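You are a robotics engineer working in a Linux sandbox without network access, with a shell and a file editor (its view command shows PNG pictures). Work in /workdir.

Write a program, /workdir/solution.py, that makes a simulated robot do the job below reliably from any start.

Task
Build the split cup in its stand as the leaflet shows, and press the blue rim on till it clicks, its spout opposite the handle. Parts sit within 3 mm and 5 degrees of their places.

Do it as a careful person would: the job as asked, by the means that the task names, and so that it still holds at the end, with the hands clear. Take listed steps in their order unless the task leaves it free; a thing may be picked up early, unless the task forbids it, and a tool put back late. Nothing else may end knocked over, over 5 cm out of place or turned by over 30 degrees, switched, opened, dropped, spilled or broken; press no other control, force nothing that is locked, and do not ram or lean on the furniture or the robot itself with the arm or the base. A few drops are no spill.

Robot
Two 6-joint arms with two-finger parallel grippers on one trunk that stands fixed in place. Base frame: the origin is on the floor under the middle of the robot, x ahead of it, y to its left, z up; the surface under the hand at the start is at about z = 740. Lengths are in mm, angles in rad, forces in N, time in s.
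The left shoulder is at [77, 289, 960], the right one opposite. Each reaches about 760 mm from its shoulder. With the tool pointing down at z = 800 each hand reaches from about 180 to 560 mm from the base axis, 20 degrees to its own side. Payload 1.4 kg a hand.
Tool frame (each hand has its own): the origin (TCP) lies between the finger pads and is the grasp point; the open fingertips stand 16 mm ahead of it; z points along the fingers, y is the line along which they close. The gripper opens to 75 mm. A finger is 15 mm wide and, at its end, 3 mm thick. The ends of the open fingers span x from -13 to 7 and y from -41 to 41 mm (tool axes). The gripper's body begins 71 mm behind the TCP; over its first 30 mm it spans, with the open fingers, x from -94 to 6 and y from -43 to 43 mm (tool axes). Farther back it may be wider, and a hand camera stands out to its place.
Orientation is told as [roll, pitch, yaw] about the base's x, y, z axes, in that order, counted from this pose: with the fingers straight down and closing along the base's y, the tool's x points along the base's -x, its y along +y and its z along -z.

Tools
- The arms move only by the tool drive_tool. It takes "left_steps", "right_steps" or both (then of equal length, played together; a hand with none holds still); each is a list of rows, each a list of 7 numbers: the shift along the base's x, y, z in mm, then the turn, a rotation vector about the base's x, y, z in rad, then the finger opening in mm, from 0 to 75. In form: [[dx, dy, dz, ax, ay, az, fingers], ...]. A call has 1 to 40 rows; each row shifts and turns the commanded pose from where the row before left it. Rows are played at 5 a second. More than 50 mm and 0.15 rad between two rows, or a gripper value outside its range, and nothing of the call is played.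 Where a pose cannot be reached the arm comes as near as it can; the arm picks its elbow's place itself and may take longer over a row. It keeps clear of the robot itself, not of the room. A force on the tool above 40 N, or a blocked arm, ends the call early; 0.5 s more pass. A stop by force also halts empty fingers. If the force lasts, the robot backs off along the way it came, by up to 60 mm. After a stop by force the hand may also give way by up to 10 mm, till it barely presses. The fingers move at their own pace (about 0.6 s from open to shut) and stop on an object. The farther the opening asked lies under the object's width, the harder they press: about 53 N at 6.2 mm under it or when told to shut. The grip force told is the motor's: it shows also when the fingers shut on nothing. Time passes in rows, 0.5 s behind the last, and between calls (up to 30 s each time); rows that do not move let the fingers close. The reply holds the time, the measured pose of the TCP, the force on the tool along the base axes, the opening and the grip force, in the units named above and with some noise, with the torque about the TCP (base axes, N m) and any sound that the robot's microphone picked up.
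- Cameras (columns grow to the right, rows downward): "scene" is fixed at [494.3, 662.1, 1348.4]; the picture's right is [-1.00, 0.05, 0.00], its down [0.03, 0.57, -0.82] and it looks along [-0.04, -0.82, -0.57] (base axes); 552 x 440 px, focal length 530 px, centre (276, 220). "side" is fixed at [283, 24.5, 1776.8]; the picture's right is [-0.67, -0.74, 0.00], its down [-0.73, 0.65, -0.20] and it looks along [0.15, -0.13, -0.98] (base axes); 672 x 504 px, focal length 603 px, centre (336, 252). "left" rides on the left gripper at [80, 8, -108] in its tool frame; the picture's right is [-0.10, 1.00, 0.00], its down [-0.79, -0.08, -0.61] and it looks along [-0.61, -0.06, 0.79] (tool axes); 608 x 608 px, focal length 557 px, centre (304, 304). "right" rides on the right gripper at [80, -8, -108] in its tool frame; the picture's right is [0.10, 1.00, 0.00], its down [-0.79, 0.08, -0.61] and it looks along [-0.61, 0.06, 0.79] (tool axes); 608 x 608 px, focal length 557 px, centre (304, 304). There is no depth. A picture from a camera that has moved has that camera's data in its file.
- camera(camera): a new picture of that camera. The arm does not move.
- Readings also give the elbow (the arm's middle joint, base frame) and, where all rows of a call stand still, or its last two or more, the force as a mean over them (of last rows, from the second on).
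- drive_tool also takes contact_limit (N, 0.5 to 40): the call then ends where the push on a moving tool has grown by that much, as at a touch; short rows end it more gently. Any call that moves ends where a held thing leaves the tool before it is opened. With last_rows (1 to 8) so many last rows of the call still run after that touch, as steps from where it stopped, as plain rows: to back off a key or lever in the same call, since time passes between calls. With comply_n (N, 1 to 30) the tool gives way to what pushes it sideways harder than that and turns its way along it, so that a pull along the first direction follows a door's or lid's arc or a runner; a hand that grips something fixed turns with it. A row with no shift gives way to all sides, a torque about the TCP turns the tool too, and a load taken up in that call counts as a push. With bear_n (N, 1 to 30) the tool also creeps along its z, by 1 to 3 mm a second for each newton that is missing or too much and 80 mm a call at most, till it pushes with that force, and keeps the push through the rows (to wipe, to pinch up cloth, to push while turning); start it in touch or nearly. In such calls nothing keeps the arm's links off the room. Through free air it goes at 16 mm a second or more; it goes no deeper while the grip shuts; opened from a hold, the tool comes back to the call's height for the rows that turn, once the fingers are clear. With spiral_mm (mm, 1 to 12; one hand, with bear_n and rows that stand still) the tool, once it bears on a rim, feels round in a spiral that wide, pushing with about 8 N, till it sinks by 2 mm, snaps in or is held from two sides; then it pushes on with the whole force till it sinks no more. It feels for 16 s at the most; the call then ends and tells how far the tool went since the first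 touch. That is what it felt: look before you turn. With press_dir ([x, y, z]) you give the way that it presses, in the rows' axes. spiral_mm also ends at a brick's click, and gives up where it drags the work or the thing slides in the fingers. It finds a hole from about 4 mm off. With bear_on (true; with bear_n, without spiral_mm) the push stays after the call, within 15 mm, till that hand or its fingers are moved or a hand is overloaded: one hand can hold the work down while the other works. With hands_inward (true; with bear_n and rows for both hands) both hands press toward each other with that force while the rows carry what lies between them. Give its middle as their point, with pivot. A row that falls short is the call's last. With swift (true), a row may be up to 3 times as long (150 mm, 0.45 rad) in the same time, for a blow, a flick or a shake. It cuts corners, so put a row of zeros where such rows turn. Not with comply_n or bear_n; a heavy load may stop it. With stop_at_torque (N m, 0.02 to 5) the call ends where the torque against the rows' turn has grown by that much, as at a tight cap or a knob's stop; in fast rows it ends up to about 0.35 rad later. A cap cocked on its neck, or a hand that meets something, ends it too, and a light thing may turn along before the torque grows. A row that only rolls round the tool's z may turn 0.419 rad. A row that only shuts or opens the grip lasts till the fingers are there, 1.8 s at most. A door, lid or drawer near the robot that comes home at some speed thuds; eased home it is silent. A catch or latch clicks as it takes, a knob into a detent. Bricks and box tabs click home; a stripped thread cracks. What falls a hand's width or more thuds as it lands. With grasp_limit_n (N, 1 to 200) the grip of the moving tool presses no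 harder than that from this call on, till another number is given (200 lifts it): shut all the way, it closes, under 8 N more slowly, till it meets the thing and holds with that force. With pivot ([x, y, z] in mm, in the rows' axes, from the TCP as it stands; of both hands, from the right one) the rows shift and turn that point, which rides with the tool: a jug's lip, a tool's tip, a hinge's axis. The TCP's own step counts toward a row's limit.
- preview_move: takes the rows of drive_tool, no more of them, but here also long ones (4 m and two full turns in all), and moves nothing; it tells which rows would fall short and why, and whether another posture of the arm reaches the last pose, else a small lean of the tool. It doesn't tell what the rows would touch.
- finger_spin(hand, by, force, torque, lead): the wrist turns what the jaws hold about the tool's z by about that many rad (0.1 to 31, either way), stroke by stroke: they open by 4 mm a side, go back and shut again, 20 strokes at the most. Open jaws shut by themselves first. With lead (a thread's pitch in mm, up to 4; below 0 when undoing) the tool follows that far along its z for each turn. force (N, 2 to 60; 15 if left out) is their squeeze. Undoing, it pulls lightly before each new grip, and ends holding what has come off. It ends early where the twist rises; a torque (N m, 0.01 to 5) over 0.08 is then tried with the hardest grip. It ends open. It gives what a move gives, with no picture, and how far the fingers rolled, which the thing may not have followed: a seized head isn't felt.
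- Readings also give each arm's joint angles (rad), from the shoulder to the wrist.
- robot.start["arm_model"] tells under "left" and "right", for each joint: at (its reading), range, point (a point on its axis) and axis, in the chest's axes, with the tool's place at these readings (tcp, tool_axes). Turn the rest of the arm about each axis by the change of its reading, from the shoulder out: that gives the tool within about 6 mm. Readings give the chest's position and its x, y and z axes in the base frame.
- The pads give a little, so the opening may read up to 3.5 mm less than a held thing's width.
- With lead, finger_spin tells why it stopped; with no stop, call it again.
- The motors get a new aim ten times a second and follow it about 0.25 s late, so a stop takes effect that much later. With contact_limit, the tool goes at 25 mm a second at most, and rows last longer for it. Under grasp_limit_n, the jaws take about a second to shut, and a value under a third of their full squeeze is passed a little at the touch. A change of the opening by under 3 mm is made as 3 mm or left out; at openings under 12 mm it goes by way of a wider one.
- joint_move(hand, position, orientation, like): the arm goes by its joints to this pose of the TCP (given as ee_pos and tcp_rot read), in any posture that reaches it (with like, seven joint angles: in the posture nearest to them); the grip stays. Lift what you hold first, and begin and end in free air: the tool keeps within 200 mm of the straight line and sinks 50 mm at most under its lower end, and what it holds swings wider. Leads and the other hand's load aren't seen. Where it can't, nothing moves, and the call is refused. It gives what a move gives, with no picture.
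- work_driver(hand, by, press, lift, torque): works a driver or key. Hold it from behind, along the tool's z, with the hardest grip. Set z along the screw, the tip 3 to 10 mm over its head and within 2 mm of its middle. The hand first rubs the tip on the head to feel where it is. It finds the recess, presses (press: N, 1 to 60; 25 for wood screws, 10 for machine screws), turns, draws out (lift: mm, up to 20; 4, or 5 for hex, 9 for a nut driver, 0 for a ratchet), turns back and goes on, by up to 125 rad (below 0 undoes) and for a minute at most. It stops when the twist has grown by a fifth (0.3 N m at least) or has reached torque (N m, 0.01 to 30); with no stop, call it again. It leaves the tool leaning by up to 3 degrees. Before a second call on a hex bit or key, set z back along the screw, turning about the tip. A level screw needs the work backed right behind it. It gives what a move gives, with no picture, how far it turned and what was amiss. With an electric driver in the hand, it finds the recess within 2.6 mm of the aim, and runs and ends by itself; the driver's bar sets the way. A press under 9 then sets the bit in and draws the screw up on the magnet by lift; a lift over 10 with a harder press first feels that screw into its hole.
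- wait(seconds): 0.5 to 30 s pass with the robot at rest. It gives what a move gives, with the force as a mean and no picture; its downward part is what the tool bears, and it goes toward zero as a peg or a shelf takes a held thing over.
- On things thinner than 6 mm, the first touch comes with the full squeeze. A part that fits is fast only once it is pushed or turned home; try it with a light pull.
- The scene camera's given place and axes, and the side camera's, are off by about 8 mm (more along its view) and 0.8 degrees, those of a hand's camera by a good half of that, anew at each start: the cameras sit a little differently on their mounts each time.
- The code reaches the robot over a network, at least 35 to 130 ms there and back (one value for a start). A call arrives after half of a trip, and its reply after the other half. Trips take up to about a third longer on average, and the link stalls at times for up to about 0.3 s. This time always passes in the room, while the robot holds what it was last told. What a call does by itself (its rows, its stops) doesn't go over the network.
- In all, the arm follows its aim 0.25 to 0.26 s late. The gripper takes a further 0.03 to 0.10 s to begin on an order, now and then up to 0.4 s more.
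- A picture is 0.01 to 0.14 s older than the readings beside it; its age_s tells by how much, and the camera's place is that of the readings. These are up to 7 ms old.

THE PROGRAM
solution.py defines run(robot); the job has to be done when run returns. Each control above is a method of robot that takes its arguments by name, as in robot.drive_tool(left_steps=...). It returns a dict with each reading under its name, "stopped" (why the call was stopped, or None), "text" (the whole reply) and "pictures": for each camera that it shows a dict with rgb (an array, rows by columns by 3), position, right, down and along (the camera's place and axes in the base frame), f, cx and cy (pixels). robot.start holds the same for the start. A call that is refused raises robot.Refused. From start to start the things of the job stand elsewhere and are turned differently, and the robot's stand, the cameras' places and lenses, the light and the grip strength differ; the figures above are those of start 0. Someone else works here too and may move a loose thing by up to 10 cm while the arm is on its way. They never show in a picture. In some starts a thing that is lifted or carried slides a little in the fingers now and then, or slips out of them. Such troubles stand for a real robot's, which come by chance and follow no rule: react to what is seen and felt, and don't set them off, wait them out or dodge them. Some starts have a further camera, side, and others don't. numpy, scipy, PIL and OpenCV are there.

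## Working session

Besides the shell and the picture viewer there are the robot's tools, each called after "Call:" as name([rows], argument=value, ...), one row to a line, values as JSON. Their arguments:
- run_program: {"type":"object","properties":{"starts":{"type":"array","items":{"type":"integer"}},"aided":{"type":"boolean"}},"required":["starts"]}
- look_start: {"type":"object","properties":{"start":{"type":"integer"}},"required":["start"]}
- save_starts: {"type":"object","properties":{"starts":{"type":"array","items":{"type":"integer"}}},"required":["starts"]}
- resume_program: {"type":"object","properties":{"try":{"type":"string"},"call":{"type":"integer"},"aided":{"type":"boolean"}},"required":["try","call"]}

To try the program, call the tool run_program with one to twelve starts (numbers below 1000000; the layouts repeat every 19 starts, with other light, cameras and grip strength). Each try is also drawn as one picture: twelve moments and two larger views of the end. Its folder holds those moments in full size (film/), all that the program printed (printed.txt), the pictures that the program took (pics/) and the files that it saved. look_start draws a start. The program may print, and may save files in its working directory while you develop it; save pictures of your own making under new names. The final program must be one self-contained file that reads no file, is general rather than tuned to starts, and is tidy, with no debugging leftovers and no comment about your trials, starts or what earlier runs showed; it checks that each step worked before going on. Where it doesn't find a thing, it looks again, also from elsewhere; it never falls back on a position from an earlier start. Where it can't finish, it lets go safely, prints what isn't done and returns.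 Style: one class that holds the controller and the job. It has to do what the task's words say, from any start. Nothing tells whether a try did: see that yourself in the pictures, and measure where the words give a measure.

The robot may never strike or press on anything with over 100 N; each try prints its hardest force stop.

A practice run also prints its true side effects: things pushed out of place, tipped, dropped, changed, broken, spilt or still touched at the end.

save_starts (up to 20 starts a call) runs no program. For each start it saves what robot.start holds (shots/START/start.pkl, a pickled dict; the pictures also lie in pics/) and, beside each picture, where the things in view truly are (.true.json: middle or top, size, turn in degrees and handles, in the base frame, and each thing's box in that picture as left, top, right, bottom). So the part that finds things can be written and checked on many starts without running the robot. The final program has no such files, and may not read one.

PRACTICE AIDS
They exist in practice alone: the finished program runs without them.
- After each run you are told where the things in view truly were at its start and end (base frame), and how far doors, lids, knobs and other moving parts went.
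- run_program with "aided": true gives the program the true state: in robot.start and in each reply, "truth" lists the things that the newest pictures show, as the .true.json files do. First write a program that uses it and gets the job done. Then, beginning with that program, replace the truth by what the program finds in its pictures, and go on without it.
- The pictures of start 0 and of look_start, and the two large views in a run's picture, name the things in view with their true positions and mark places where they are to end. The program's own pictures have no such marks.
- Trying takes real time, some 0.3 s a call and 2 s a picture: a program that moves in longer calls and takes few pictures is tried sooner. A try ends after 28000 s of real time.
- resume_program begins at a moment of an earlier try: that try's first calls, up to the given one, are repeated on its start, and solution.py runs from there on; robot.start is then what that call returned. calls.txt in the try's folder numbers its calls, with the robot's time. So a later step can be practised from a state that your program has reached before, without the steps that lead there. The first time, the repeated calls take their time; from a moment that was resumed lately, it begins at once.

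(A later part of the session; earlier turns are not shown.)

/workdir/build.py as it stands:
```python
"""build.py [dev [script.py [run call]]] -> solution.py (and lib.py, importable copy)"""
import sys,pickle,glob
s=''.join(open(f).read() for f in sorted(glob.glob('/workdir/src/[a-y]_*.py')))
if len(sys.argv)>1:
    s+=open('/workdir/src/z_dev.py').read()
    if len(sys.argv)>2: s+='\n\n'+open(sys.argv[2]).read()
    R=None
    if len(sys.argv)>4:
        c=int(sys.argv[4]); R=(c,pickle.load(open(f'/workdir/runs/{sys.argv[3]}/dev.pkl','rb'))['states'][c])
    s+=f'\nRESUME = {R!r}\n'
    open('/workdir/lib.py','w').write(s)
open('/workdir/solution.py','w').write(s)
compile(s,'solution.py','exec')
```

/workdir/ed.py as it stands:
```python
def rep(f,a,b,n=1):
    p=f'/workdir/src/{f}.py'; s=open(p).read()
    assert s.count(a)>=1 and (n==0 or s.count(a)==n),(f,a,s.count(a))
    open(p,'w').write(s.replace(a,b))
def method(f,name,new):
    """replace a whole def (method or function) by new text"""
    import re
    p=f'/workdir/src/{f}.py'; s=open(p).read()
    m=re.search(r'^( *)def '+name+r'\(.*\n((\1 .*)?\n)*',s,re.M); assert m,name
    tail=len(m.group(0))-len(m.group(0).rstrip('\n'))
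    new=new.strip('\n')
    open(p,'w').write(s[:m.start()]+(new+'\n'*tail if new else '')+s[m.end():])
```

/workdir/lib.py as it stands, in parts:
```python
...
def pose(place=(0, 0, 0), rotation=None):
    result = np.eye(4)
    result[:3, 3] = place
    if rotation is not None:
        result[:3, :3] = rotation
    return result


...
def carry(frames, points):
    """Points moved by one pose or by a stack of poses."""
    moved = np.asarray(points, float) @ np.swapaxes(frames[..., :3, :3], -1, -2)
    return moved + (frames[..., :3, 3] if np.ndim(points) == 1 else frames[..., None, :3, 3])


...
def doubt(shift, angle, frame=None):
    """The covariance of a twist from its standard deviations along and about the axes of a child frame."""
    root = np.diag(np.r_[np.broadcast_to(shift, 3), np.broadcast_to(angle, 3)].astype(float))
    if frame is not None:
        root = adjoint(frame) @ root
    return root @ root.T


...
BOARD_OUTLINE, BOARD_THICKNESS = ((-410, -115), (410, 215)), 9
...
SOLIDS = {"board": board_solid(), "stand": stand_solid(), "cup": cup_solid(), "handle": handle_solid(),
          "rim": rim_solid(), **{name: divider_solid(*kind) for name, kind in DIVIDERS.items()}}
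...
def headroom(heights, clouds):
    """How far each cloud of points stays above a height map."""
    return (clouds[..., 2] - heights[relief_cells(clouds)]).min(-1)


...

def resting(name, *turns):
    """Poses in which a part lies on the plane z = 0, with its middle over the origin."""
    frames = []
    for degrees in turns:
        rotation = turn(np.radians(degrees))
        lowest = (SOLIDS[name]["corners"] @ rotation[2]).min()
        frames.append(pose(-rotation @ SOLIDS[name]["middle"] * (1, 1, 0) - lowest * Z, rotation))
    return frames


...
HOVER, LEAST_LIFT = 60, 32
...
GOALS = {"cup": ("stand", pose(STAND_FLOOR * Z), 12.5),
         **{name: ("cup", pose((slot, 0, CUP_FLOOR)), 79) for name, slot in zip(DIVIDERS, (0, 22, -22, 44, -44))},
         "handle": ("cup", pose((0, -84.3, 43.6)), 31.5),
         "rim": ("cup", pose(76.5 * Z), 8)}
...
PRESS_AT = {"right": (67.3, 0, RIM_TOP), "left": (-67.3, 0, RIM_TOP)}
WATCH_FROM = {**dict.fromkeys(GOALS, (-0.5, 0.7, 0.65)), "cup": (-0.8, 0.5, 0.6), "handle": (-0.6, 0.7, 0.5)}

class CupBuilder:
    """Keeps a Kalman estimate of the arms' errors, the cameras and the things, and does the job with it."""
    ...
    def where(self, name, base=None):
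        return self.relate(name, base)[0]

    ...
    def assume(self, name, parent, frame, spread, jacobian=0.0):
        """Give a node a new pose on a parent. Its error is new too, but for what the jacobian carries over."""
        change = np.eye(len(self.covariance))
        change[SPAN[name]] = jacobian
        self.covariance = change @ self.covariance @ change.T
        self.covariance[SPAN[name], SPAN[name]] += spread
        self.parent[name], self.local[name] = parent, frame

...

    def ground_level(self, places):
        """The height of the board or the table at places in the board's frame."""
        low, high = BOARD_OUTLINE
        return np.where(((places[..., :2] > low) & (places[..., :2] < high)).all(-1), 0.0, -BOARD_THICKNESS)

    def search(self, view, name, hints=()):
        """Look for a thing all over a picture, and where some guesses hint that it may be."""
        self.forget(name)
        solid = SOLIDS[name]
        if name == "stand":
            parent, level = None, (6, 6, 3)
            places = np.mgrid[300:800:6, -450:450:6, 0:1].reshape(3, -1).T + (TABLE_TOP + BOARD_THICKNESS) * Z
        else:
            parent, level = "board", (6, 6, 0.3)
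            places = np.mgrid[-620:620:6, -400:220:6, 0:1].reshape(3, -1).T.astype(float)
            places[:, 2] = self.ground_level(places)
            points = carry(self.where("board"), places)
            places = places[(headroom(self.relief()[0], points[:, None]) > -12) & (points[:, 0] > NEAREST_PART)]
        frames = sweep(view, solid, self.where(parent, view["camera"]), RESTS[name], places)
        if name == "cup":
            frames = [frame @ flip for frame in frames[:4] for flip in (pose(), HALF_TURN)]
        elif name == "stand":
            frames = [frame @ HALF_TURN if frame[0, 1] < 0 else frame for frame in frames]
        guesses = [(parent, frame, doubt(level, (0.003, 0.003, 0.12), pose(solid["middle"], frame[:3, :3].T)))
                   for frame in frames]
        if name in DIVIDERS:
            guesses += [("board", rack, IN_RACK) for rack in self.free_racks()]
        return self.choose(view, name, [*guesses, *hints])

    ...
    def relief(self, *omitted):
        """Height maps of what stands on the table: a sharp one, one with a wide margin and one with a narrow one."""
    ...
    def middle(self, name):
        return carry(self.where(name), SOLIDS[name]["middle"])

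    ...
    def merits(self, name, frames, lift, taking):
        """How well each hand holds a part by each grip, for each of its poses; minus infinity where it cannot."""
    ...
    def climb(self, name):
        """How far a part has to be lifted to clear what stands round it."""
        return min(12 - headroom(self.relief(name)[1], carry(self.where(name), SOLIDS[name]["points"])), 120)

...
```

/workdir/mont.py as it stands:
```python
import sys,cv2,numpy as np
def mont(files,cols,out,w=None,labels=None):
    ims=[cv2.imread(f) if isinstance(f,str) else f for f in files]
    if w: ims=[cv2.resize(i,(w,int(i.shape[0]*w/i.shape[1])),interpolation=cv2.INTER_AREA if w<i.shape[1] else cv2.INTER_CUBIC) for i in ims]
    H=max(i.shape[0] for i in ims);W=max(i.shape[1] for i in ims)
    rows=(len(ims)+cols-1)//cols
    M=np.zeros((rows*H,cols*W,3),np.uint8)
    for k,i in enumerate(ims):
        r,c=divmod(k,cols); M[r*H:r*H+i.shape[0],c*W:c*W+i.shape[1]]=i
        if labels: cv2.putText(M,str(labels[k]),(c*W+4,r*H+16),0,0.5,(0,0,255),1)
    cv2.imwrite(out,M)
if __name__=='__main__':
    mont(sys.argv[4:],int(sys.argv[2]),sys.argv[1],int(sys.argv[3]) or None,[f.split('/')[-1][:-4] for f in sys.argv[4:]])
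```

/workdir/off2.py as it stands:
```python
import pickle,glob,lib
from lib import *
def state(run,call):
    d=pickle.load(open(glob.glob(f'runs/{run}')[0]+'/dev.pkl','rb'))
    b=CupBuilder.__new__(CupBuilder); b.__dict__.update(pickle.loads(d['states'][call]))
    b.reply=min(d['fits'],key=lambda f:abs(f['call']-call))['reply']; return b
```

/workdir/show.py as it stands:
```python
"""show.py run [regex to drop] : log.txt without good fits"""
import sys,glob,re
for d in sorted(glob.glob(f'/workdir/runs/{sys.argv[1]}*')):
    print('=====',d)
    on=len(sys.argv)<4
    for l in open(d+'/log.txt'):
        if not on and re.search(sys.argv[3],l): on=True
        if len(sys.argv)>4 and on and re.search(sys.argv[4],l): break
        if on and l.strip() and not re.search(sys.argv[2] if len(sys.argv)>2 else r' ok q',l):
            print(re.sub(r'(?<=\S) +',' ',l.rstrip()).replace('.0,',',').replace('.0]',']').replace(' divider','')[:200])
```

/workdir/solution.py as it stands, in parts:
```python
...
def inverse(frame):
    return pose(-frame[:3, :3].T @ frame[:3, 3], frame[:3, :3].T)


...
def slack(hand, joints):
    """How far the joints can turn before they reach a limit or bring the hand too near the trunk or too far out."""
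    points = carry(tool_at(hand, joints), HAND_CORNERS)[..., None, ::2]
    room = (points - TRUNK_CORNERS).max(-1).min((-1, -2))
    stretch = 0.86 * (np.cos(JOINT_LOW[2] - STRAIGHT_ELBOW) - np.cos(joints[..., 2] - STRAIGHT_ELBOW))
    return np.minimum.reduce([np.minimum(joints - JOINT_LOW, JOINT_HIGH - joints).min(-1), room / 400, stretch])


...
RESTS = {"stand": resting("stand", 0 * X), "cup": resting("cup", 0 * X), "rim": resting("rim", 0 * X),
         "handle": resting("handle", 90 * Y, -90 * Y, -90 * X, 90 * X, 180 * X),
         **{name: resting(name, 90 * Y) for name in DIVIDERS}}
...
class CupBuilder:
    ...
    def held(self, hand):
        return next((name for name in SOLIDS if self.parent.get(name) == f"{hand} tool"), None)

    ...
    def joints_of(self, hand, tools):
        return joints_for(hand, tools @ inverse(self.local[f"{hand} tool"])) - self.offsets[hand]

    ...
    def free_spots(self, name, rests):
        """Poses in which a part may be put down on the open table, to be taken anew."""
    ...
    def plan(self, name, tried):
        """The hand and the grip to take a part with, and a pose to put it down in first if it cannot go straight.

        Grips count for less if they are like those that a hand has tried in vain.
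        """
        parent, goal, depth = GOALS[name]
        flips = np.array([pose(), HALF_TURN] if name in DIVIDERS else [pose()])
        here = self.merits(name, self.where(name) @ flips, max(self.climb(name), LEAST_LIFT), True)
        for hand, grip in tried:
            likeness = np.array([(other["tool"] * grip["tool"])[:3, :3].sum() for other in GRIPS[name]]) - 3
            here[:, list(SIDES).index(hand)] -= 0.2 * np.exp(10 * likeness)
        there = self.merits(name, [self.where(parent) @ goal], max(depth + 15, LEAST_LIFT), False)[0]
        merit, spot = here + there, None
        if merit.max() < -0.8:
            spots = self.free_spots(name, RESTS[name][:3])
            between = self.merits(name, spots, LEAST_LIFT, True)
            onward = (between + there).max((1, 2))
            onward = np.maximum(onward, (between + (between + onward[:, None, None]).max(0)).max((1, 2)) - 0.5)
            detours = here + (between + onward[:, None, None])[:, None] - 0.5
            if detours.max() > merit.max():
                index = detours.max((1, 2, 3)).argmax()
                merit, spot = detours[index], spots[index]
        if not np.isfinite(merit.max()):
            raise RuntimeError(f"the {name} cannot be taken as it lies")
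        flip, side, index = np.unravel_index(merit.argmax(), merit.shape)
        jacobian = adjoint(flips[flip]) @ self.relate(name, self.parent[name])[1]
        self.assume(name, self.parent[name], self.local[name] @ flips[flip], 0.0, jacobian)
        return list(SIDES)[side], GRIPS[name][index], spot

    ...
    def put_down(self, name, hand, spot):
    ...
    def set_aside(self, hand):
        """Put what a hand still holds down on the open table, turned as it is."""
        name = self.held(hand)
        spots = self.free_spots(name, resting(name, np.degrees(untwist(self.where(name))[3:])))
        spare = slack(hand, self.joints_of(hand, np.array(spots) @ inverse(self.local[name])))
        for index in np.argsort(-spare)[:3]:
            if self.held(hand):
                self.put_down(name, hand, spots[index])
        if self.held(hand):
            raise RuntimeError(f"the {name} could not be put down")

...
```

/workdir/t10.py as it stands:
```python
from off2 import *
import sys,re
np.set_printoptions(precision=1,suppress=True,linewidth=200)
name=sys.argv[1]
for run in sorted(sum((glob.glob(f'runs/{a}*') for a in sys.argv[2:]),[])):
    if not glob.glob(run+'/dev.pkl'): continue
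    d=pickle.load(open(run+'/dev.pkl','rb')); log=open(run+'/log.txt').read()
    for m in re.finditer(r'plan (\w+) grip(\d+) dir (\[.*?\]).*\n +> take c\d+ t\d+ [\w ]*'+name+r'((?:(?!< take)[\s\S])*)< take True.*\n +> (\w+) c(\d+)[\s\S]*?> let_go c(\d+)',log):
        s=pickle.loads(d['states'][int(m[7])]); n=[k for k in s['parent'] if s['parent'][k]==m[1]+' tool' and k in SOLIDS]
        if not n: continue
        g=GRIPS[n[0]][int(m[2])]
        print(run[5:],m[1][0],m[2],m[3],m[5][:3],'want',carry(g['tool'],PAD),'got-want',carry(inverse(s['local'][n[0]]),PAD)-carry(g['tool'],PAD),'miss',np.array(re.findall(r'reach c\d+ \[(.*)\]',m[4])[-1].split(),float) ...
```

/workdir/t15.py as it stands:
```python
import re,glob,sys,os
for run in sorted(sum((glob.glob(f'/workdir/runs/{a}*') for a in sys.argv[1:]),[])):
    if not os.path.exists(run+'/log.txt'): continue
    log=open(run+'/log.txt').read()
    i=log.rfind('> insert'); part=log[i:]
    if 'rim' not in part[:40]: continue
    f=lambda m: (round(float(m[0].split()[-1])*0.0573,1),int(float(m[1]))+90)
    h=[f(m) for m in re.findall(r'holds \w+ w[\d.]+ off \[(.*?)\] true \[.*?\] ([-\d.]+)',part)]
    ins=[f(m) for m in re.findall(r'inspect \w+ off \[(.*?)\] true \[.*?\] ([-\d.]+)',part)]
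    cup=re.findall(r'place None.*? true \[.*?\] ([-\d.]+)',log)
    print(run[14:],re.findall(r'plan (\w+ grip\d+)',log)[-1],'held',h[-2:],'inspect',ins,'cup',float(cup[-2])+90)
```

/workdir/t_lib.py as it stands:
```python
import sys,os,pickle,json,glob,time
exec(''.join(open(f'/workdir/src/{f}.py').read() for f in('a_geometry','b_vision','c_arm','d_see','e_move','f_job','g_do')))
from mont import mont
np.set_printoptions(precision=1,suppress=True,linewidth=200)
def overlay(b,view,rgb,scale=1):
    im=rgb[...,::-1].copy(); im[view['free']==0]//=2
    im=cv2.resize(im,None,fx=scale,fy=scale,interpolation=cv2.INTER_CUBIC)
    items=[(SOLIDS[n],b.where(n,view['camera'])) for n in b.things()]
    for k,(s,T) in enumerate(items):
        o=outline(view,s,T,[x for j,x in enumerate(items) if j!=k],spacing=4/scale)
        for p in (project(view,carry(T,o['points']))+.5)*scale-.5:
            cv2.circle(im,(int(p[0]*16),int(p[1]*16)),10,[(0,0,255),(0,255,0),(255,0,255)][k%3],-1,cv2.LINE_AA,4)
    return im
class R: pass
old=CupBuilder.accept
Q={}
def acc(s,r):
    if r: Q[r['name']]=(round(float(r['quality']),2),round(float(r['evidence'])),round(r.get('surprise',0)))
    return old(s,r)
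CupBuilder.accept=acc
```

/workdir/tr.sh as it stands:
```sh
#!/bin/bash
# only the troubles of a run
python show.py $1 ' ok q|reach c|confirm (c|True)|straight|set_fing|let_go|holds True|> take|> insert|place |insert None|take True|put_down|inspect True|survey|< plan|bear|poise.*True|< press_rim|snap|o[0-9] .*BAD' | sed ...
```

```bash
cd /workdir && ./tr.sh 028; python t15.py 028; python t10.py handle 028 | cut -c1-170; cat t6.py
```

```text
028_start125
> press_rim c367 t523 rim
028_start126
> press_rim c416 t572 rim
028_start127
!! 36 stopped in row 5 (left hand): the held thing left the tool; the commanded pose is now the measured one []
< relax RELAX left c37
< relax RELAX right c370
> press_rim c451 t621 rim
028_start128
o118 right rim BAD q0.03 e-71 s0 [ 0. 0.5 1.4 1.9 -1.5 1.3]
< take False [ 626.3 -284.2 758.6] true [642, -197, 765] -4.0 0 err [-15.7 -87.2 -6.4]
> press_rim c362 t495 rim
028_start129
< watch FAILED ('left', array([503.4, -90.1, 777.7]), array([-0.8, 0.5, 0.6]), 240)
> press_rim c336 t465 rim
028_start130
> press_rim c326 t517 rim
028_start131
> press_rim c347 t528 rim
028_start132
o90 left handle BAD q0.00 e-58 s0 [ 0. 0. -0. 0. 0. 0.1]
o91 left handle BAD q0.00 e-58 s0 [-0.1 0.3 -0. 0.2 0.1 0.6]
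< take False [419.4 273.5 756.3] true [473, 203, 757] -51.0 90 err [-53.6 70.5 -0.7]
o141 right rim BAD q0.60 e68 s79 [ -0.9 -1.7 2.6 -19.3 -50.7 -5.4]
> press_rim c357 t493 rim
028_start125 left grip446 held [(-0.3, -1), (0.2, 0)] inspect [(-0.2, -1), (-0.3, -1)] cup 0.0
028_start126 right grip301 held [(-0.1, 0), (-0.3, 0)] inspect [(-0.1, 0), (2.1, 2)] cup 0.0
028_start127 right grip346 held [(0.3, 1), (-0.1, 0)] inspect [(-0.2, 0), (1.1, 2)] cup 0.0
028_start128 right grip342 held [(-0.3, -1), (0.5, 0)] inspect [(-0.6, 0), (0.4, 1)] cup 1.0
028_start129 right grip70 held [(-0.3, 1), (-0.0, 1)] inspect [(-0.2, 0), (0.5, 1)] cup 0.0
028_start130 right grip70 held [(-0.0, -1), (-0.5, -1)] inspect [(-2.5, -3), (-2.6, -3)] cup 0.0
028_start131 right grip444 held [(-0.5, 0), (0.4, 1)] inspect [(0.0, 2), (2.2, 4)] cup 1.0
028_start132 right grip71 held [(-0.3, 2), (0.1, 2)] inspect [(0.7, 2), (2.1, 3)] cup 1.0
028_start125 l 12 [ -5.  35. -94.] put want [ -3.  -16.8   4. ] got-want [-0.2  0.5 -0.3] miss [-0.2  1.1  0.6] 
028_start125 l 92 [ -1. -41. -91.] ins want [ -6.  -16.8  -8.5] got-want [ 0.8 -0.2  0.8] miss [ 1.2 -0.6 -0.2] 
028_start126 l 12 [ 34.   5. -94.] put want [ -3.  -16.8   4. ] got-want [0.4 0.3 0.1] miss [-0.5 -0.2  0.2] 
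028_start126 l 92 [-21. -35. -91.] ins want [ -6.  -16.8  -8.5] got-want [ 1.6 -0.2  0.7] miss [0.5 0.2 0.6] 
028_start127 l 34 [ 18.  -1. -98.] put want [ -3.  -16.8 -14. ] got-want [ 0.1  0.  -0.9] miss [-1.  -0.4  0. ] 
028_start127 l 92 [ -1.  42. -91.] ins want [ -6.  -16.8  -8.5] got-want [ 1.7 -0.   0.2] miss [ 0.5  0.4 -0.6] 
028_start128 l 5 [ 11. -48. -87.] put want [-3.   2.6 29.3] got-want [ 0.2 -1.2 -0.8] miss [ 0.2  0.4 -0.6] 
028_start128 l 92 [-42.   3. -91.] ins want [ -6.  -16.8  -8.5] got-want [ 2.9 -0.1 -1.8] miss [-0.   0.2 -1.4] 
028_start129 l 4 [ 19.  18. -97.] put want [-3.   4.2 29.3] got-want [ 1.7 -0.7 -0.5] miss [-0.8 -0.4 -0.4] 
028_start129 l 92 [-42.   1. -91.] ins want [ -6.  -16.8  -8.5] got-want [ 2.8 -0.1  0.9] miss [ 1.2 -0.8 -0.4] 
028_start130 l 12 [ 27.  20. -94.] put want [ -3.  -16.8   4. ] got-want [1.9 0.4 1.1] miss [-0.8 -0.7 -0.8] 
028_start130 l 92 [-22. -35. -91.] ins want [ -6.  -16.8  -8.5] got-want [ 1.6 -0.2  0.2] miss [ 0.8  0.8 -0.6] 
028_start131 l 12 [ 30.  15. -94.] put want [ -3.  -16.8   4. ] got-want [ 1.1  0.4 -2. ] miss [ 0.8  0.6 -1.2] 
028_start131 l 92 [-22. -35. -91.] ins want [ -6.  -16.8  -8.5] got-want [ 2.8 -0.3  0.3] miss [ 0.8  0.1 -0.4] 
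028_start132 l 12 [ 28.  20. -94.] put want [ -3.  -16.8   4. ] got-want [ 0.5  0.3 -1.4] miss [ 1.  -0.2 -0.6] 
028_start132 l 92 [ -0. -41. -91.] ins want [ -6.  -16.8  -8.5] got-want [ 1.  -0.1 -0.1] miss [ 0.5  0.7 -0.8] 
from off2 import *
import sys,re
np.set_printoptions(precision=1,suppress=True,linewidth=200)
for run in sorted(sum((glob.glob(f'runs/{a}*') for a in sys.argv[1:]),[])):
    if not glob.glob(run+"/dev.pkl"): continue
    d=pickle.load(open(f'{run}/dev.pkl','rb')); print(run)
    log=open(run+'/log.txt').read()
    print(re.findall(r'< (?:insert|press_rim) .*true (.*) err',log)[-3:])
    for c in map(int,re.findall(r'> press_rim c(\d+) t\d+ rim',log)):
        b=CupBuilder.__new__(CupBuilder); b.__dict__.update(pickle.loads(d['states'][c]))
        ms=[m for m in d['moves'] if m[7]>c]
        calls=[m[7] for m in ms]; both=[k for k in calls if calls.count(k)==2]
        if not both: continue
        c0=both[0]; f=max((f for f in d['fits'] if f['call']<c0),key=lambda f:f['call'])
        b.local,b.offsets,b.parent=f['local'],f['offsets'],f['parent']
        R=inverse(b.where('rim'))
        for h in SIDES:
            mm=[m for m in ms if m[0]==h]; i=[m[7] for m in mm].index(c0)
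            for m in mm[i-2:i+4]:
                print(' ',h,m[7],'tip',carry(R@b.tool_of(h,m[4]),PAD),'cmd',carry(R@b.tool_of(h,m[3][-1]),PAD),'F',m[5],'lag',((m[3][-1]-m[4])*1000).round())
            print('   axes x,y,z',((R@b.tool_of(h,mm[i-1][4]))[:3,:3].T*100).round().tolist(),'q',mm[i-1][4].round(2).tolist())
```

```bash
cd /workdir && python t6.py 028_start131 028_start126 027_start124 025_start123 | cut -c1-150
```

```text
runs/025_start123
['[420.0, -36.0, 812.0] -90.0 2', '[518.0, -36.0, 861.0] -89.0 0', '[518.0, -35.0, 860.0] -87.0 0']
  left 379 tip [-67.3   0.1  26.8] cmd [-64.   -5.6  12.2] F [-1.8, 0.8, 2.8] lag [ -6.  27.   7.  -6. -12.  -6.]
  left 380 tip [-64.7   0.8  20.1] cmd [-64.4  -6.5   5.6] F [3.4, 0.1, 4.8] lag [-5. 21. 13.  1. -3. -4.]
  left 381 tip [-65.6   0.9  18. ] cmd [-80.6 -16.2 -21.4] F [0.8, 0.5, 9.4] lag [-0. 56. 26. 34. 37. 14.]
  left 382 tip [-64.4   0.7  18.6] cmd [-65.6   0.9  18. ] F [-3.8, 1.5, 0.1] lag [0. 0. 0. 2. 7. 2.]
  left 385 tip [-63.    3.7  75.8] cmd [-64.4   4.1  95.1] F [-0.4, 0.5, -3.9] lag [  0. -33. -14.  19.   8.   2.]
  left 386 tip [-63.3   3.   75.6] cmd [-64.4   4.1  95.1] F [3.1, -0.5, -2.2] lag [  0. -33. -14.  16.   8.   2.]
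   axes x,y,z [[30.0, -94.0, -15.0], [-88.0, -22.0, -41.0], [35.0, 26.0, -90.0]] q [-0.4, 0.81, 1.18, 0.8, -0.25, -0.8]
  right 373 tip [67.5 -0.  25.1] cmd [64.7 -1.5 17.7] F [2.3, -0.7, 1.1] lag [ 4. 18. -1. -5.  9. -7.]
  right 374 tip [67.8 -1.5 21.3] cmd [70.  -4.   3.6] F [-1.5, 0.7, 3.2] lag [  4.  29.  12. -13. -23.  14.]
  right 381 tip [68.3 -0.5 18.1] cmd [ 80.5 -19.1 -18. ] F [2.7, 0.4, 9.9] lag [  0.  54.  26.  31. -40. -16.]
  right 382 tip [67.3 -0.3 18.6] cmd [68.3 -0.5 18.1] F [-2.6, -0.5, 1.5] lag [ 0.  0.  0.  2. -5. -2.]
  right 383 tip [66.7  0.7 82.4] cmd [ 67.4   1.4 100.9] F [-0.2, 0.3, -3.4] lag [  0. -33. -13.  15.  -5.  -2.]
  right 384 tip [66.9  0.2 84.8] cmd [ 67.4   1.4 100.9] F [-2.6, -0.2, -3.5] lag [  0. -33.  -3.   3.  -5.  -2.]
   axes x,y,z [[-35.0, -92.0, -15.0], [-88.0, 27.0, 39.0], [-32.0, 27.0, -91.0]] q [0.27, 0.74, 1.29, 0.8, 0.26, 0.57]
runs/027_start124
['[420.0, 13.0, 813.0] -89.0 2', '[518.0, 15.0, 861.0] -87.0 0', '[518.0, 15.0, 860.0] -86.0 0']
  left 386 tip [-68.5   1.2  29.8] cmd [-71.9   4.6  16.3] F [-7.7, 2.0, 1.1] lag [  5.  31.  -4. -12.  13. -11.]
  left 387 tip [-66.4   2.6  20.9] cmd [-70.7   0.    5. ] F [-0.1, -0.7, 2.4] lag [ 12.  26.  19. -18. -20.  19.]
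  left 388 tip [-66.6   2.5  19.6] cmd [-80.5 -12.2 -15.5] F [1.9, -0.5, 6.9] lag [-0. 52. 29. 20. 44. 15.]
  left 389 tip [-66.7   2.5  17.5] cmd [-88.9 -20.3 -33.7] F [2.6, -0.5, 13.8] lag [-0. 78. 41. 33. 73. 20.]
  left 390 tip [-65.9   2.   18.6] cmd [-66.7   2.5  17.5] F [-7.0, 1.9, -0.6] lag [ 0.  1.  1. -2.  5.  2.]
  left 393 tip [-65.9   2.1  78.5] cmd [-66.2   3.7  95.8] F [0.5, -1.6, -2.5] lag [  0. -27. -20.  17.   5.   2.]
   axes x,y,z [[25.0, -97.0, -8.0], [-90.0, -20.0, -38.0], [35.0, 17.0, -92.0]] q [-0.32, 0.77, 1.23, 0.82, -0.29, -0.55]
  right 376 tip [67.3 -0.9 26.1] cmd [62.5 -3.7 14.1] F [-1.4, -0.3, 2.5] lag [  9.  24.   5. -16.   9. -14.]
  right 377 tip [67.3  0.6 21.1] cmd [65.1 -2.8  6. ] F [0.2, -0.2, 2.3] lag [ 11.  20.  20. -22. -16.  13.]
  right 388 tip [67.1  1.3 19.3] cmd [ 80.1 -17.1 -19.1] F [-1.8, -0.6, 7.5] lag [  0.  53.  32.  26. -36. -14.]
  right 389 tip [67.8  0.4 16. ] cmd [ 88.7 -27.1 -39.2] F [-1.6, -0.4, 12.4] lag [  0.  79.  44.  40. -62. -20.]
  right 390 tip [66.4  0.8 17.4] cmd [67.8  0.4 16. ] F [-1.7, -0.8, 0.6] lag [ 0.  0.  3.  0. -7. -2.]
  right 391 tip [65.6  2.9 77.6] cmd [66.6  3.8 95.9] F [0.9, 0.1, -2.3] lag [  0. -36.  -5.   7.  -7.  -2.]
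   axes x,y,z [[-38.0, -91.0, -15.0], [-87.0, 30.0, 39.0], [-31.0, 28.0, -91.0]] q [0.37, 0.76, 1.25, 0.75, 0.23, 0.68]
runs/028_start126
['[470.0, -86.0, 813.0] -90.0 2', '[568.0, -86.0, 861.0] -90.0 0', '[568.0, -85.0, 860.0] -88.0 0']
  left 432 tip [-67.5  -1.4  28. ] cmd [-62.2  -5.4  15. ] F [-1.7, 1.3, 1.7] lag [ -8.  25.   2.  -9.  -9. -16.]
  left 433 tip [-68.    0.7  23.8] cmd [-65.7  -3.4   8.3] F [0.7, -0.3, 3.3] lag [-11.  20.  16. -16.  15.  -9.]
  left 434 tip [-70.   -0.2  19. ] cmd [-86.1 -20.6 -29.4] F [-5.4, 2.3, 6.4] lag [ 1. 58. 28. 46. 18. 14.]
  left 435 tip [-69.4   0.8  15.4] cmd [-98.8 -35.6 -59.7] F [0.1, 1.0, 13.6] lag [ 2. 88. 51. 80. 35. 23.]
  left 436 tip [-68.    1.2  16.2] cmd [-69.4   0.8  15.4] F [-0.5, 1.0, 1.2] lag [0. 0. 0. 5. 5. 3.]
  left 439 tip [-68.    2.   71.4] cmd [-69.1   2.8  92.8] F [-0.3, 0.5, -3.7] lag [  0. -31. -16.  19.   6.   3.]
   axes x,y,z [[42.0, -83.0, -37.0], [-86.0, -23.0, -46.0], [29.0, 51.0, -81.0]] q [-0.51, 0.87, 1.11, 0.56, 0.02, -0.89]
  right 423 tip [67.7 -0.7 27.2] cmd [65.  -8.8 12.5] F [-0.9, -0.7, 2.4] lag [ 5. 25. 11.  7.  8.  8.]
  right 424 tip [67.9 -0.6 20.4] cmd [68.1 -5.4  1.3] F [-0.2, -1.0, 5.0] lag [  7.  27.  20. -19. -15. -14.]
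  right 434 tip [67.5  1.4 20.1] cmd [ 78.  -20.  -19.2] F [-3.6, -0.7, 6.7] lag [  0.  54.  33.  28. -39. -16.]
  right 435 tip [68.1  1.1 17.7] cmd [ 84.9 -30.8 -38.6] F [0.3, -1.7, 12.3] lag [  0.  79.  48.  40. -65. -24.]
  right 436 tip [66.8  1.  19.4] cmd [68.1  1.1 17.7] F [-0.4, 0.3, 0.4] lag [ 0.  2.  1. -1. -8.  0.]
  right 437 tip [66.7  2.9 79.8] cmd [67.1  3.1 97.9] F [0.0, 0.8, -3.0] lag [ -0. -31. -13.  17.  -3.  -2.]
   axes x,y,z [[-34.0, -91.0, -22.0], [-88.0, 23.0, 41.0], [-32.0, 34.0, -88.0]] q [0.15, 0.76, 1.27, 0.68, 0.32, 0.46]
runs/028_start131
['[470.0, -87.0, 812.0] -89.0 2', '[568.0, -85.0, 861.0] -88.0 0', '[568.0, -85.0, 860.0] -86.0 0']
  left 365 tip [-66.1   0.2  29.7] cmd [-63.2  -5.3  20.5] F [-3.0, 2.7, -0.1] lag [ -7.  22. -14.  18.  -7.   2.]
  left 366 tip [-67.4   1.   23. ] cmd [-64.6  -3.4   8.6] F [-6.2, 3.8, 0.8] lag [-11.  32. -14.  13.  11. -16.]
  left 367 tip [-68.2   1.1  19.9] cmd [-85.7 -18.4 -26.1] F [-3.6, 3.2, 6.7] lag [-0. 56. 33. 41. 26. 15.]
  left 368 tip [-68.2   1.2  18.3] cmd [-97.  -30.4 -52.8] F [2.6, -1.9, 14.0] lag [-0. 90. 49. 65. 45. 22.]
  left 369 tip [-67.2   1.3  20.9] cmd [-68.2   1.2  18.3] F [4.1, -2.1, 2.0] lag [ 0.  6. -4.  5.  4.  2.]
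  left 372 tip [-66.5   1.7  79.3] cmd [-67.2   2.1  95.9] F [1.6, -0.4, -2.5] lag [  0. -25. -13.  16.   5.   2.]
   axes x,y,z [[34.0, -89.0, -30.0], [-88.0, -19.0, -43.0], [33.0, 41.0, -85.0]] q [-0.49, 0.86, 1.1, 0.58, -0.08, -0.92]
  right 356 tip [67.8 -0.1 28.5] cmd [70.  -1.8 18.8] F [-1.3, 0.6, 2.1] lag [ -8.  13.  16. -14.   9.  10.]
  right 357 tip [67.4  0.2 21.2] cmd [71.4 -3.8  7.9] F [1.9, -0.2, 4.5] lag [ -7.  13.  27. -16.  -3.  11.]
  right 367 tip [68.   1.1 18.3] cmd [ 77.2 -19.4 -21.1] F [0.8, 0.4, 8.4] lag [  0.  54.  31.  27. -40. -15.]
  right 368 tip [68.1  0.8 16.8] cmd [ 83.5 -31.5 -42.1] F [-2.3, -1.4, 12.4] lag [  0.  81.  49.  40. -67. -22.]
  right 369 tip [67.   0.8 17.6] cmd [68.1  0.8 16.8] F [-4.7, -1.3, 0.3] lag [ 0.  0.  1.  0. -6. -3.]
  right 370 tip [67.4  0.5 77.9] cmd [68.5  1.9 99.3] F [0.3, 0.0, -3.7] lag [ -0. -38. -11.  11.  -6.  -2.]
   axes x,y,z [[-41.0, -89.0, -22.0], [-86.0, 29.0, 43.0], [-32.0, 36.0, -88.0]] q [0.16, 0.78, 1.23, 0.71, 0.25, 0.59]
```

```bash
cd /workdir && python - <<'EOF'
from ed import *
rep('f_job','''        if merit.max() < -0.8:
            spots = self.free_spots(name, RESTS[name][:3])
            between''','''        spots = self.free_spots(name, RESTS[name][:3]) if merit.max() < -0.8 else []
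        if spots:
            between''')
rep('g_do','''        spare = slack(hand, self.joints_of(hand, np.array(spots) @ inverse(self.local[name])))
        for index in np.argsort(-spare)[:3]:
            if self.held(hand):
                self.put_down(name, hand, spots[index])
''','''        spots.sort(key=lambda spot: -slack(hand, self.joints_of(hand, spot @ inverse(self.local[name]))))
        for spot in spots[:3]:
            if self.held(hand):
                self.put_down(name, hand, spot)
''')
EOF
python build.py && awk 'length>120{print FILENAME": "FNR": "$0}' src/[a-y]*.py; python -m pyflakes solution.py; python - <<'EOF'
import ast,re
s=open('/workdir/solution.py').read()
t=ast.parse(s)
names=set()
for n in ast.walk(t):
    if isinstance(n,(ast.FunctionDef,)): names.add(n.name); names|={a.arg for a in n.args.args}
    if isinstance(n,ast.Name) and isinstance(n.ctx,ast.Store): names.add(n.id)
    if isinstance(n,ast.Attribute) and isinstance(n.ctx,ast.Store): names.add(n.attr)
print([n for n in names if len(re.findall(r'\b'+n+r'\b',s))<2])
for f in ast.walk(t):
    if isinstance(f,ast.FunctionDef):
        st={n.id for n in ast.walk(f) if isinstance(n,ast.Name) and isinstance(n.ctx,ast.Store)}|{a.arg for a in f.args.args}
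        ld={n.id for n in ast.walk(f) if isinstance(n,ast.Name) and isinstance(n.ctx,ast.Load)}
        if st-ld-{'_'}: print(f.name,st-ld-{'_'})
print(len(s.splitlines()))
EOF
grep -n "print\|open(\|truth\|start[0-9]" solution.py
```

```text
src/f_job.py: 32:         hints = [("board", last, doubt(3, 0.05, centre)), ("board", pose(-25 * Z) @ last, doubt((8, 8, 20), 0.2, centre))]
src/f_job.py: 63:             for aside, wish, distance in ((40, (-0.6, 0.3, 1), 420), (190, (-0.5, 0.5, 1), 380), (90, (-1, 0, 0.8), 360)):
['run', '__init__']
ground_level {'self'}
1612
1602:            print(f"Stopped: {trouble}. Not in place: {', '.join(name for name in GOALS if name not in self.done)}.")
1608:            print(f"The hands are not clear: {trouble}.")
python3.13: No module named pyflakes
```

```bash
cd /workdir && python - <<'EOF'
from ed import *
rep('f_job','''        hints = [("board", last, doubt(3, 0.05, centre)), ("board", pose(-25 * Z) @ last, doubt((8, 8, 20), 0.2, centre))]
''','''        hints = [("board", last, doubt(3, 0.05, centre)),
                 ("board", pose(-25 * Z) @ last, doubt((8, 8, 20), 0.2, centre))]
''')
rep('f_job','''            for aside, wish, distance in ((40, (-0.6, 0.3, 1), 420), (190, (-0.5, 0.5, 1), 380), (90, (-1, 0, 0.8), 360)):
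''','''            for aside, wish, distance in SURVEY:
''')
rep('d_see','''WATCH_FROM = {''','''# The hands' first views: how far beside the stand each is aimed, from which direction and from how far.
SURVEY = ((40, (-0.6, 0.3, 1), 420), (190, (-0.5, 0.5, 1), 380), (90, (-1, 0, 0.8), 360))
WATCH_FROM = {''')
method('d_see','ground_level','')
rep('d_see','self.ground_level(','ground_level(')
rep('e_move','self.ground_level(','ground_level(')
rep('d_see','''def resting(name, *turns):''','''def ground_level(places):
    """The height of the board or the table at places in the board's frame."""
    low, high = BOARD_OUTLINE
    return np.where(((places[..., :2] > low) & (places[..., :2] < high)).all(-1), 0.0, -BOARD_THICKNESS)


def resting(name, *turns):''')
EOF
cat > t16.py <<'EOF'
exec(open('t_lib.py').read())
rng=np.random.default_rng(int(sys.argv[1]))
for n in map(int,sys.argv[1:]):
    raw=open(f'v/st{n}.pkl','rb').read(); out=[]; cnt=0
    for name in ('cup','handle','rim'):
        for k in range(8):
            b=CupBuilder.__new__(CupBuilder); b.__dict__.update(pickle.loads(raw))
            if name not in b.local: continue
            for m in GOALS:
                if m==name: break
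                b.assume(m,*GOALS[m][:2],doubt(1,.01))
            a=rng.uniform(0,2*np.pi); r=rng.uniform(60,100); m0=b.middle(name)
            T=pose(r*np.array([np.cos(a),np.sin(a),0]))@b.where(name,'board')
            pts=carry(T,SOLIDS[name]['points']); lv=ground_level(pts)
            if np.ptp(lv)>0 or abs(pts[:,2].min()-lv[0])>4: continue
            if headroom(b.relief(name)[2],carry(b.where('board'),pts))<-4: continue
            b.assume(name,'board',T,doubt(1,.01)); cnt+=1
            if not np.isfinite(b.merits(name,[b.where(name)],max(b.climb(name),LEAST_LIFT),True).max()):
                out.append(f"{name} {m0[:2].round()}->{b.middle(name)[:2].round()} climb {b.climb(name):.0f} lift12:{b.merits(name,[b.where(name)],12,True).max():.1f}")
    print(n,cnt,*out,sep=' | ',flush=True)
EOF
(timeout 550 python t16.py 0 1 2 3 4 5 6 7 8 > v/a.txt 2>&1 &  timeout 550 python t16.py 9 10 11 12 13 14 15 16 17 18 > v/b.txt 2>&1; wait); cat v/a.txt v/b.txt
```

```text
0 | 15
1 | 7
2 | 13
3 | 7
4 | 4
5 | 6
6 | 11 | handle [172.  59.]->[133. 143.] climb 120 lift12:-inf | handle [172.  59.]->[154. 149.] climb 12 lift12:-inf | handle [172.  59.]->[171. -15.] climb 12 lift12:-inf | handle [172.  59.]->[138. 114.] climb 120 lift12:-inf
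7 | 10
8 | 8
9 | 4
10 | 16
11 | 10
12 | 8
13 | 6
14 | 9
15 | 6
16 | 11
17 | 8
18 | 6
```

```bash
cd /workdir && (timeout 560 python t_find.py scene $(seq 0 19) > v/a.txt 2>&1 & timeout 560 python t_find.py side $(for n in $(seq 0 19); do [ -f shots/$n/pics/000_side.png ] && echo $n; done) > v/b.txt 2>&1; wait); for f in a b; do sed -E 's/\([^)]*\)//g; s/ +/ /g' v/$f.txt; echo; done
```

```text
0 16s stand [ 11 -17 0] 0 cup [ 9 -18 -1] 1 rim [ 16 -21 -1] -12 handle [ 9 -16 0] 0 5
1 15s stand [ 0 -3 0] 0 cup [ 0 -2 -1] 0 rim [ 2 -3 -1] 1 handle [-2 -3 -1] -1 5
2 17s stand [ 5 -2 0] 1 cup [ 3 -1 -1] -1 rim [ 7 -3 -1] 1 handle [ 3 -2 -1] -1 5
3 14s stand [0 2 0] -0 cup [1 4 0] 1 rim [ 1 1 -1] -0 handle [ 1 -17 0] 0 5
4 18s stand [ 1 12 0] 1 cup [ 0 10 -1] 1 rim [ 2 13 -2] 1 handle [-2 11 -1] -1 5
5 4s None stand NONE cup NONE rim NONE handle NONE 0
6 22s stand [9 9 0] -0 cup [9 7 0] -1 rim [12 7 -1] -12 handle [9 9 0] -1 4
7 21s stand [-14 9 -1] -1 cup [-11 8 -1] -1 rim [-17 6 -2] -1 handle [-10 10 -1] -1 5
8 17s stand [ 11 -20 0] 1 cup [ 8 -18 -1] 0 rim [ 16 -19 -1] -1 handle [ 9 -23 -1] 1 5
9 18s stand [-13 -11 0] -0 cup [-14 -10 -1] 8 rim [-12 -12 -2] -0 handle [-14 -9 -1] -1 5
10 19s stand [-18 -14 0] 0 cup [-17 -15 -1] 1 rim [-13 -17 -2] -20 handle [-18 -13 -1] -1 5
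11 21s stand [ 20 -19 0] -1 cup [ 23 -17 -1] 1 rim [ 19 -21 -2] -1 handle [ 29 -9 -10] -1 5
12 19s stand [ 1 17 0] 0 cup [ 2 19 0] 0 rim [ 3 16 -1] 0 handle [ 0 17 -1] -1 2
13 22s stand [ 3 -10 0] -0 cup [ 4 -10 0] -1 rim [ 2 -11 -1] -4 handle [ 4 -8 -1] -1 5
14 16s stand [-14 10 0] 1 cup [-14 13 0] -2 rim [-11 9 -1] 0 handle [-18 14 0] -1 4
15 15s stand [-18 2 0] 1 cup [-19 5 -1] 1 rim [-15 1 -2] 0 handle [-22 4 -1] -1 5
16 16s stand [ -1 -11 0] -0 cup [ 2 -12 0] 0 rim [ 2 -14 -1] -13 handle [ 1 -10 -1] -1 3
17 21s stand [-14 -4 0] -1 cup [-10 -4 -1] -1 rim [-16 -7 -2] -2 handle [-9 -2 -1] -1 5
18 19s stand [ -1 -12 -1] 0 cup [ -2 -10 -1] -1 rim [ 2 -13 -2] 0 handle [ -2 -11 -2] -1 5
19 19s stand [ 22 -14 -1] 1 cup [ 20 -15 -1] 1 rim [ 25 -15 -2] 1 handle [ 19 -13 -1] 0 5

0 15s stand [-6 3 0] 1 cup NONE rim [-3 5 -2] 0 handle [-11 4 0] -0 5
1 15s stand [-2 -5 1] -0 cup [-1 -5 0] -0 rim [-2 -7 -1] -0 handle [-3 -3 0] -1 5
2 18s stand [-16 -9 -1] -0 cup NONE rim [-17 -10 -2] 1 handle [-17 -8 -2] -1 3
3 15s stand [ 5 -4 0] -0 cup NONE rim [ 5 -5 -2] -1 handle [ 7 -3 -1] -0 5
4 20s stand [ -2 -15 0] -1 cup [ 1 -15 -1] 1 rim [ -5 -18 -1] -1 handle [ 2 -14 -1] -1 5
5 20s stand [ 4 -1 0] -0 cup [ 6 -2 -1] 0 rim [ 3 -3 -1] -1 handle [ 7 -1 -1] -1 5
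6 23s stand [ 2 -3 0] 0 cup [ 2 -3 0] 0 rim [ 2 -4 -1] -1 handle [-20 -8 15] 0 5
7 18s stand [-1 -1 0] 0 cup [-1 0 -1] -1 rim [-1 -1 -1] -0 handle [-2 1 -1] -1 5
8 17s stand [ 5 -11 0] 0 cup NONE rim [ 7 -10 -2] 0 handle [ 3 -12 -1] 1 4
9 17s stand [ 0 10 0] 0 cup [ 2 10 -1] 0 rim [-1 9 -1] -1 handle [ 0 11 -1] -1 5
10 24s stand [ 5 13 0] 1 cup [ 6 13 -1] 0 rim NONE handle [ 2 13 -1] -1 3
11 23s stand [ -3 -15 0] 0 cup NONE rim [ -3 -16 -1] -1 handle [ -2 -12 -10] -1 5
12 19s stand [2 6 0] -0 cup [2 6 0] -0 rim [ 1 5 -1] -1 handle [2 7 0] -1 5
13 20s stand [ -2 -11 0] -0 cup [ -1 -12 -1] 0 rim [ -2 -12 -1] -1 handle [ -2 -11 -1] -1 5
14 16s stand [-1 -5 0] -0 cup [ 1 -6 -1] 1 rim [-1 -7 -1] -1 handle [ 0 -5 -1] -1 4
15 20s stand [5 0 0] 1 cup [ 5 1 -1] 0 rim [ 7 1 -1] 2 handle [ 3 1 -1] -1 5
16 19s stand [-13 -5 0] 0 cup [-12 -5 -1] -3 rim [-12 -5 -2] -1 handle NONE 5
17 21s stand [8 0 0] 0 cup [8 0 0] 0 rim [ 8 -1 -1] -1 handle [ 7 -1 -1] -1 5
18 16s stand [ 5 -2 0] -0 cup [ 5 -1 0] 0 rim [ 4 -3 -1] -1 handle [ 5 -1 0] -1 5
19 3s None stand NONE cup NONE rim NONE handle NONE 0
```

```bash
cd /workdir && cp -r src bak/src029 && python build.py dev && echo built
```

```text
built
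```

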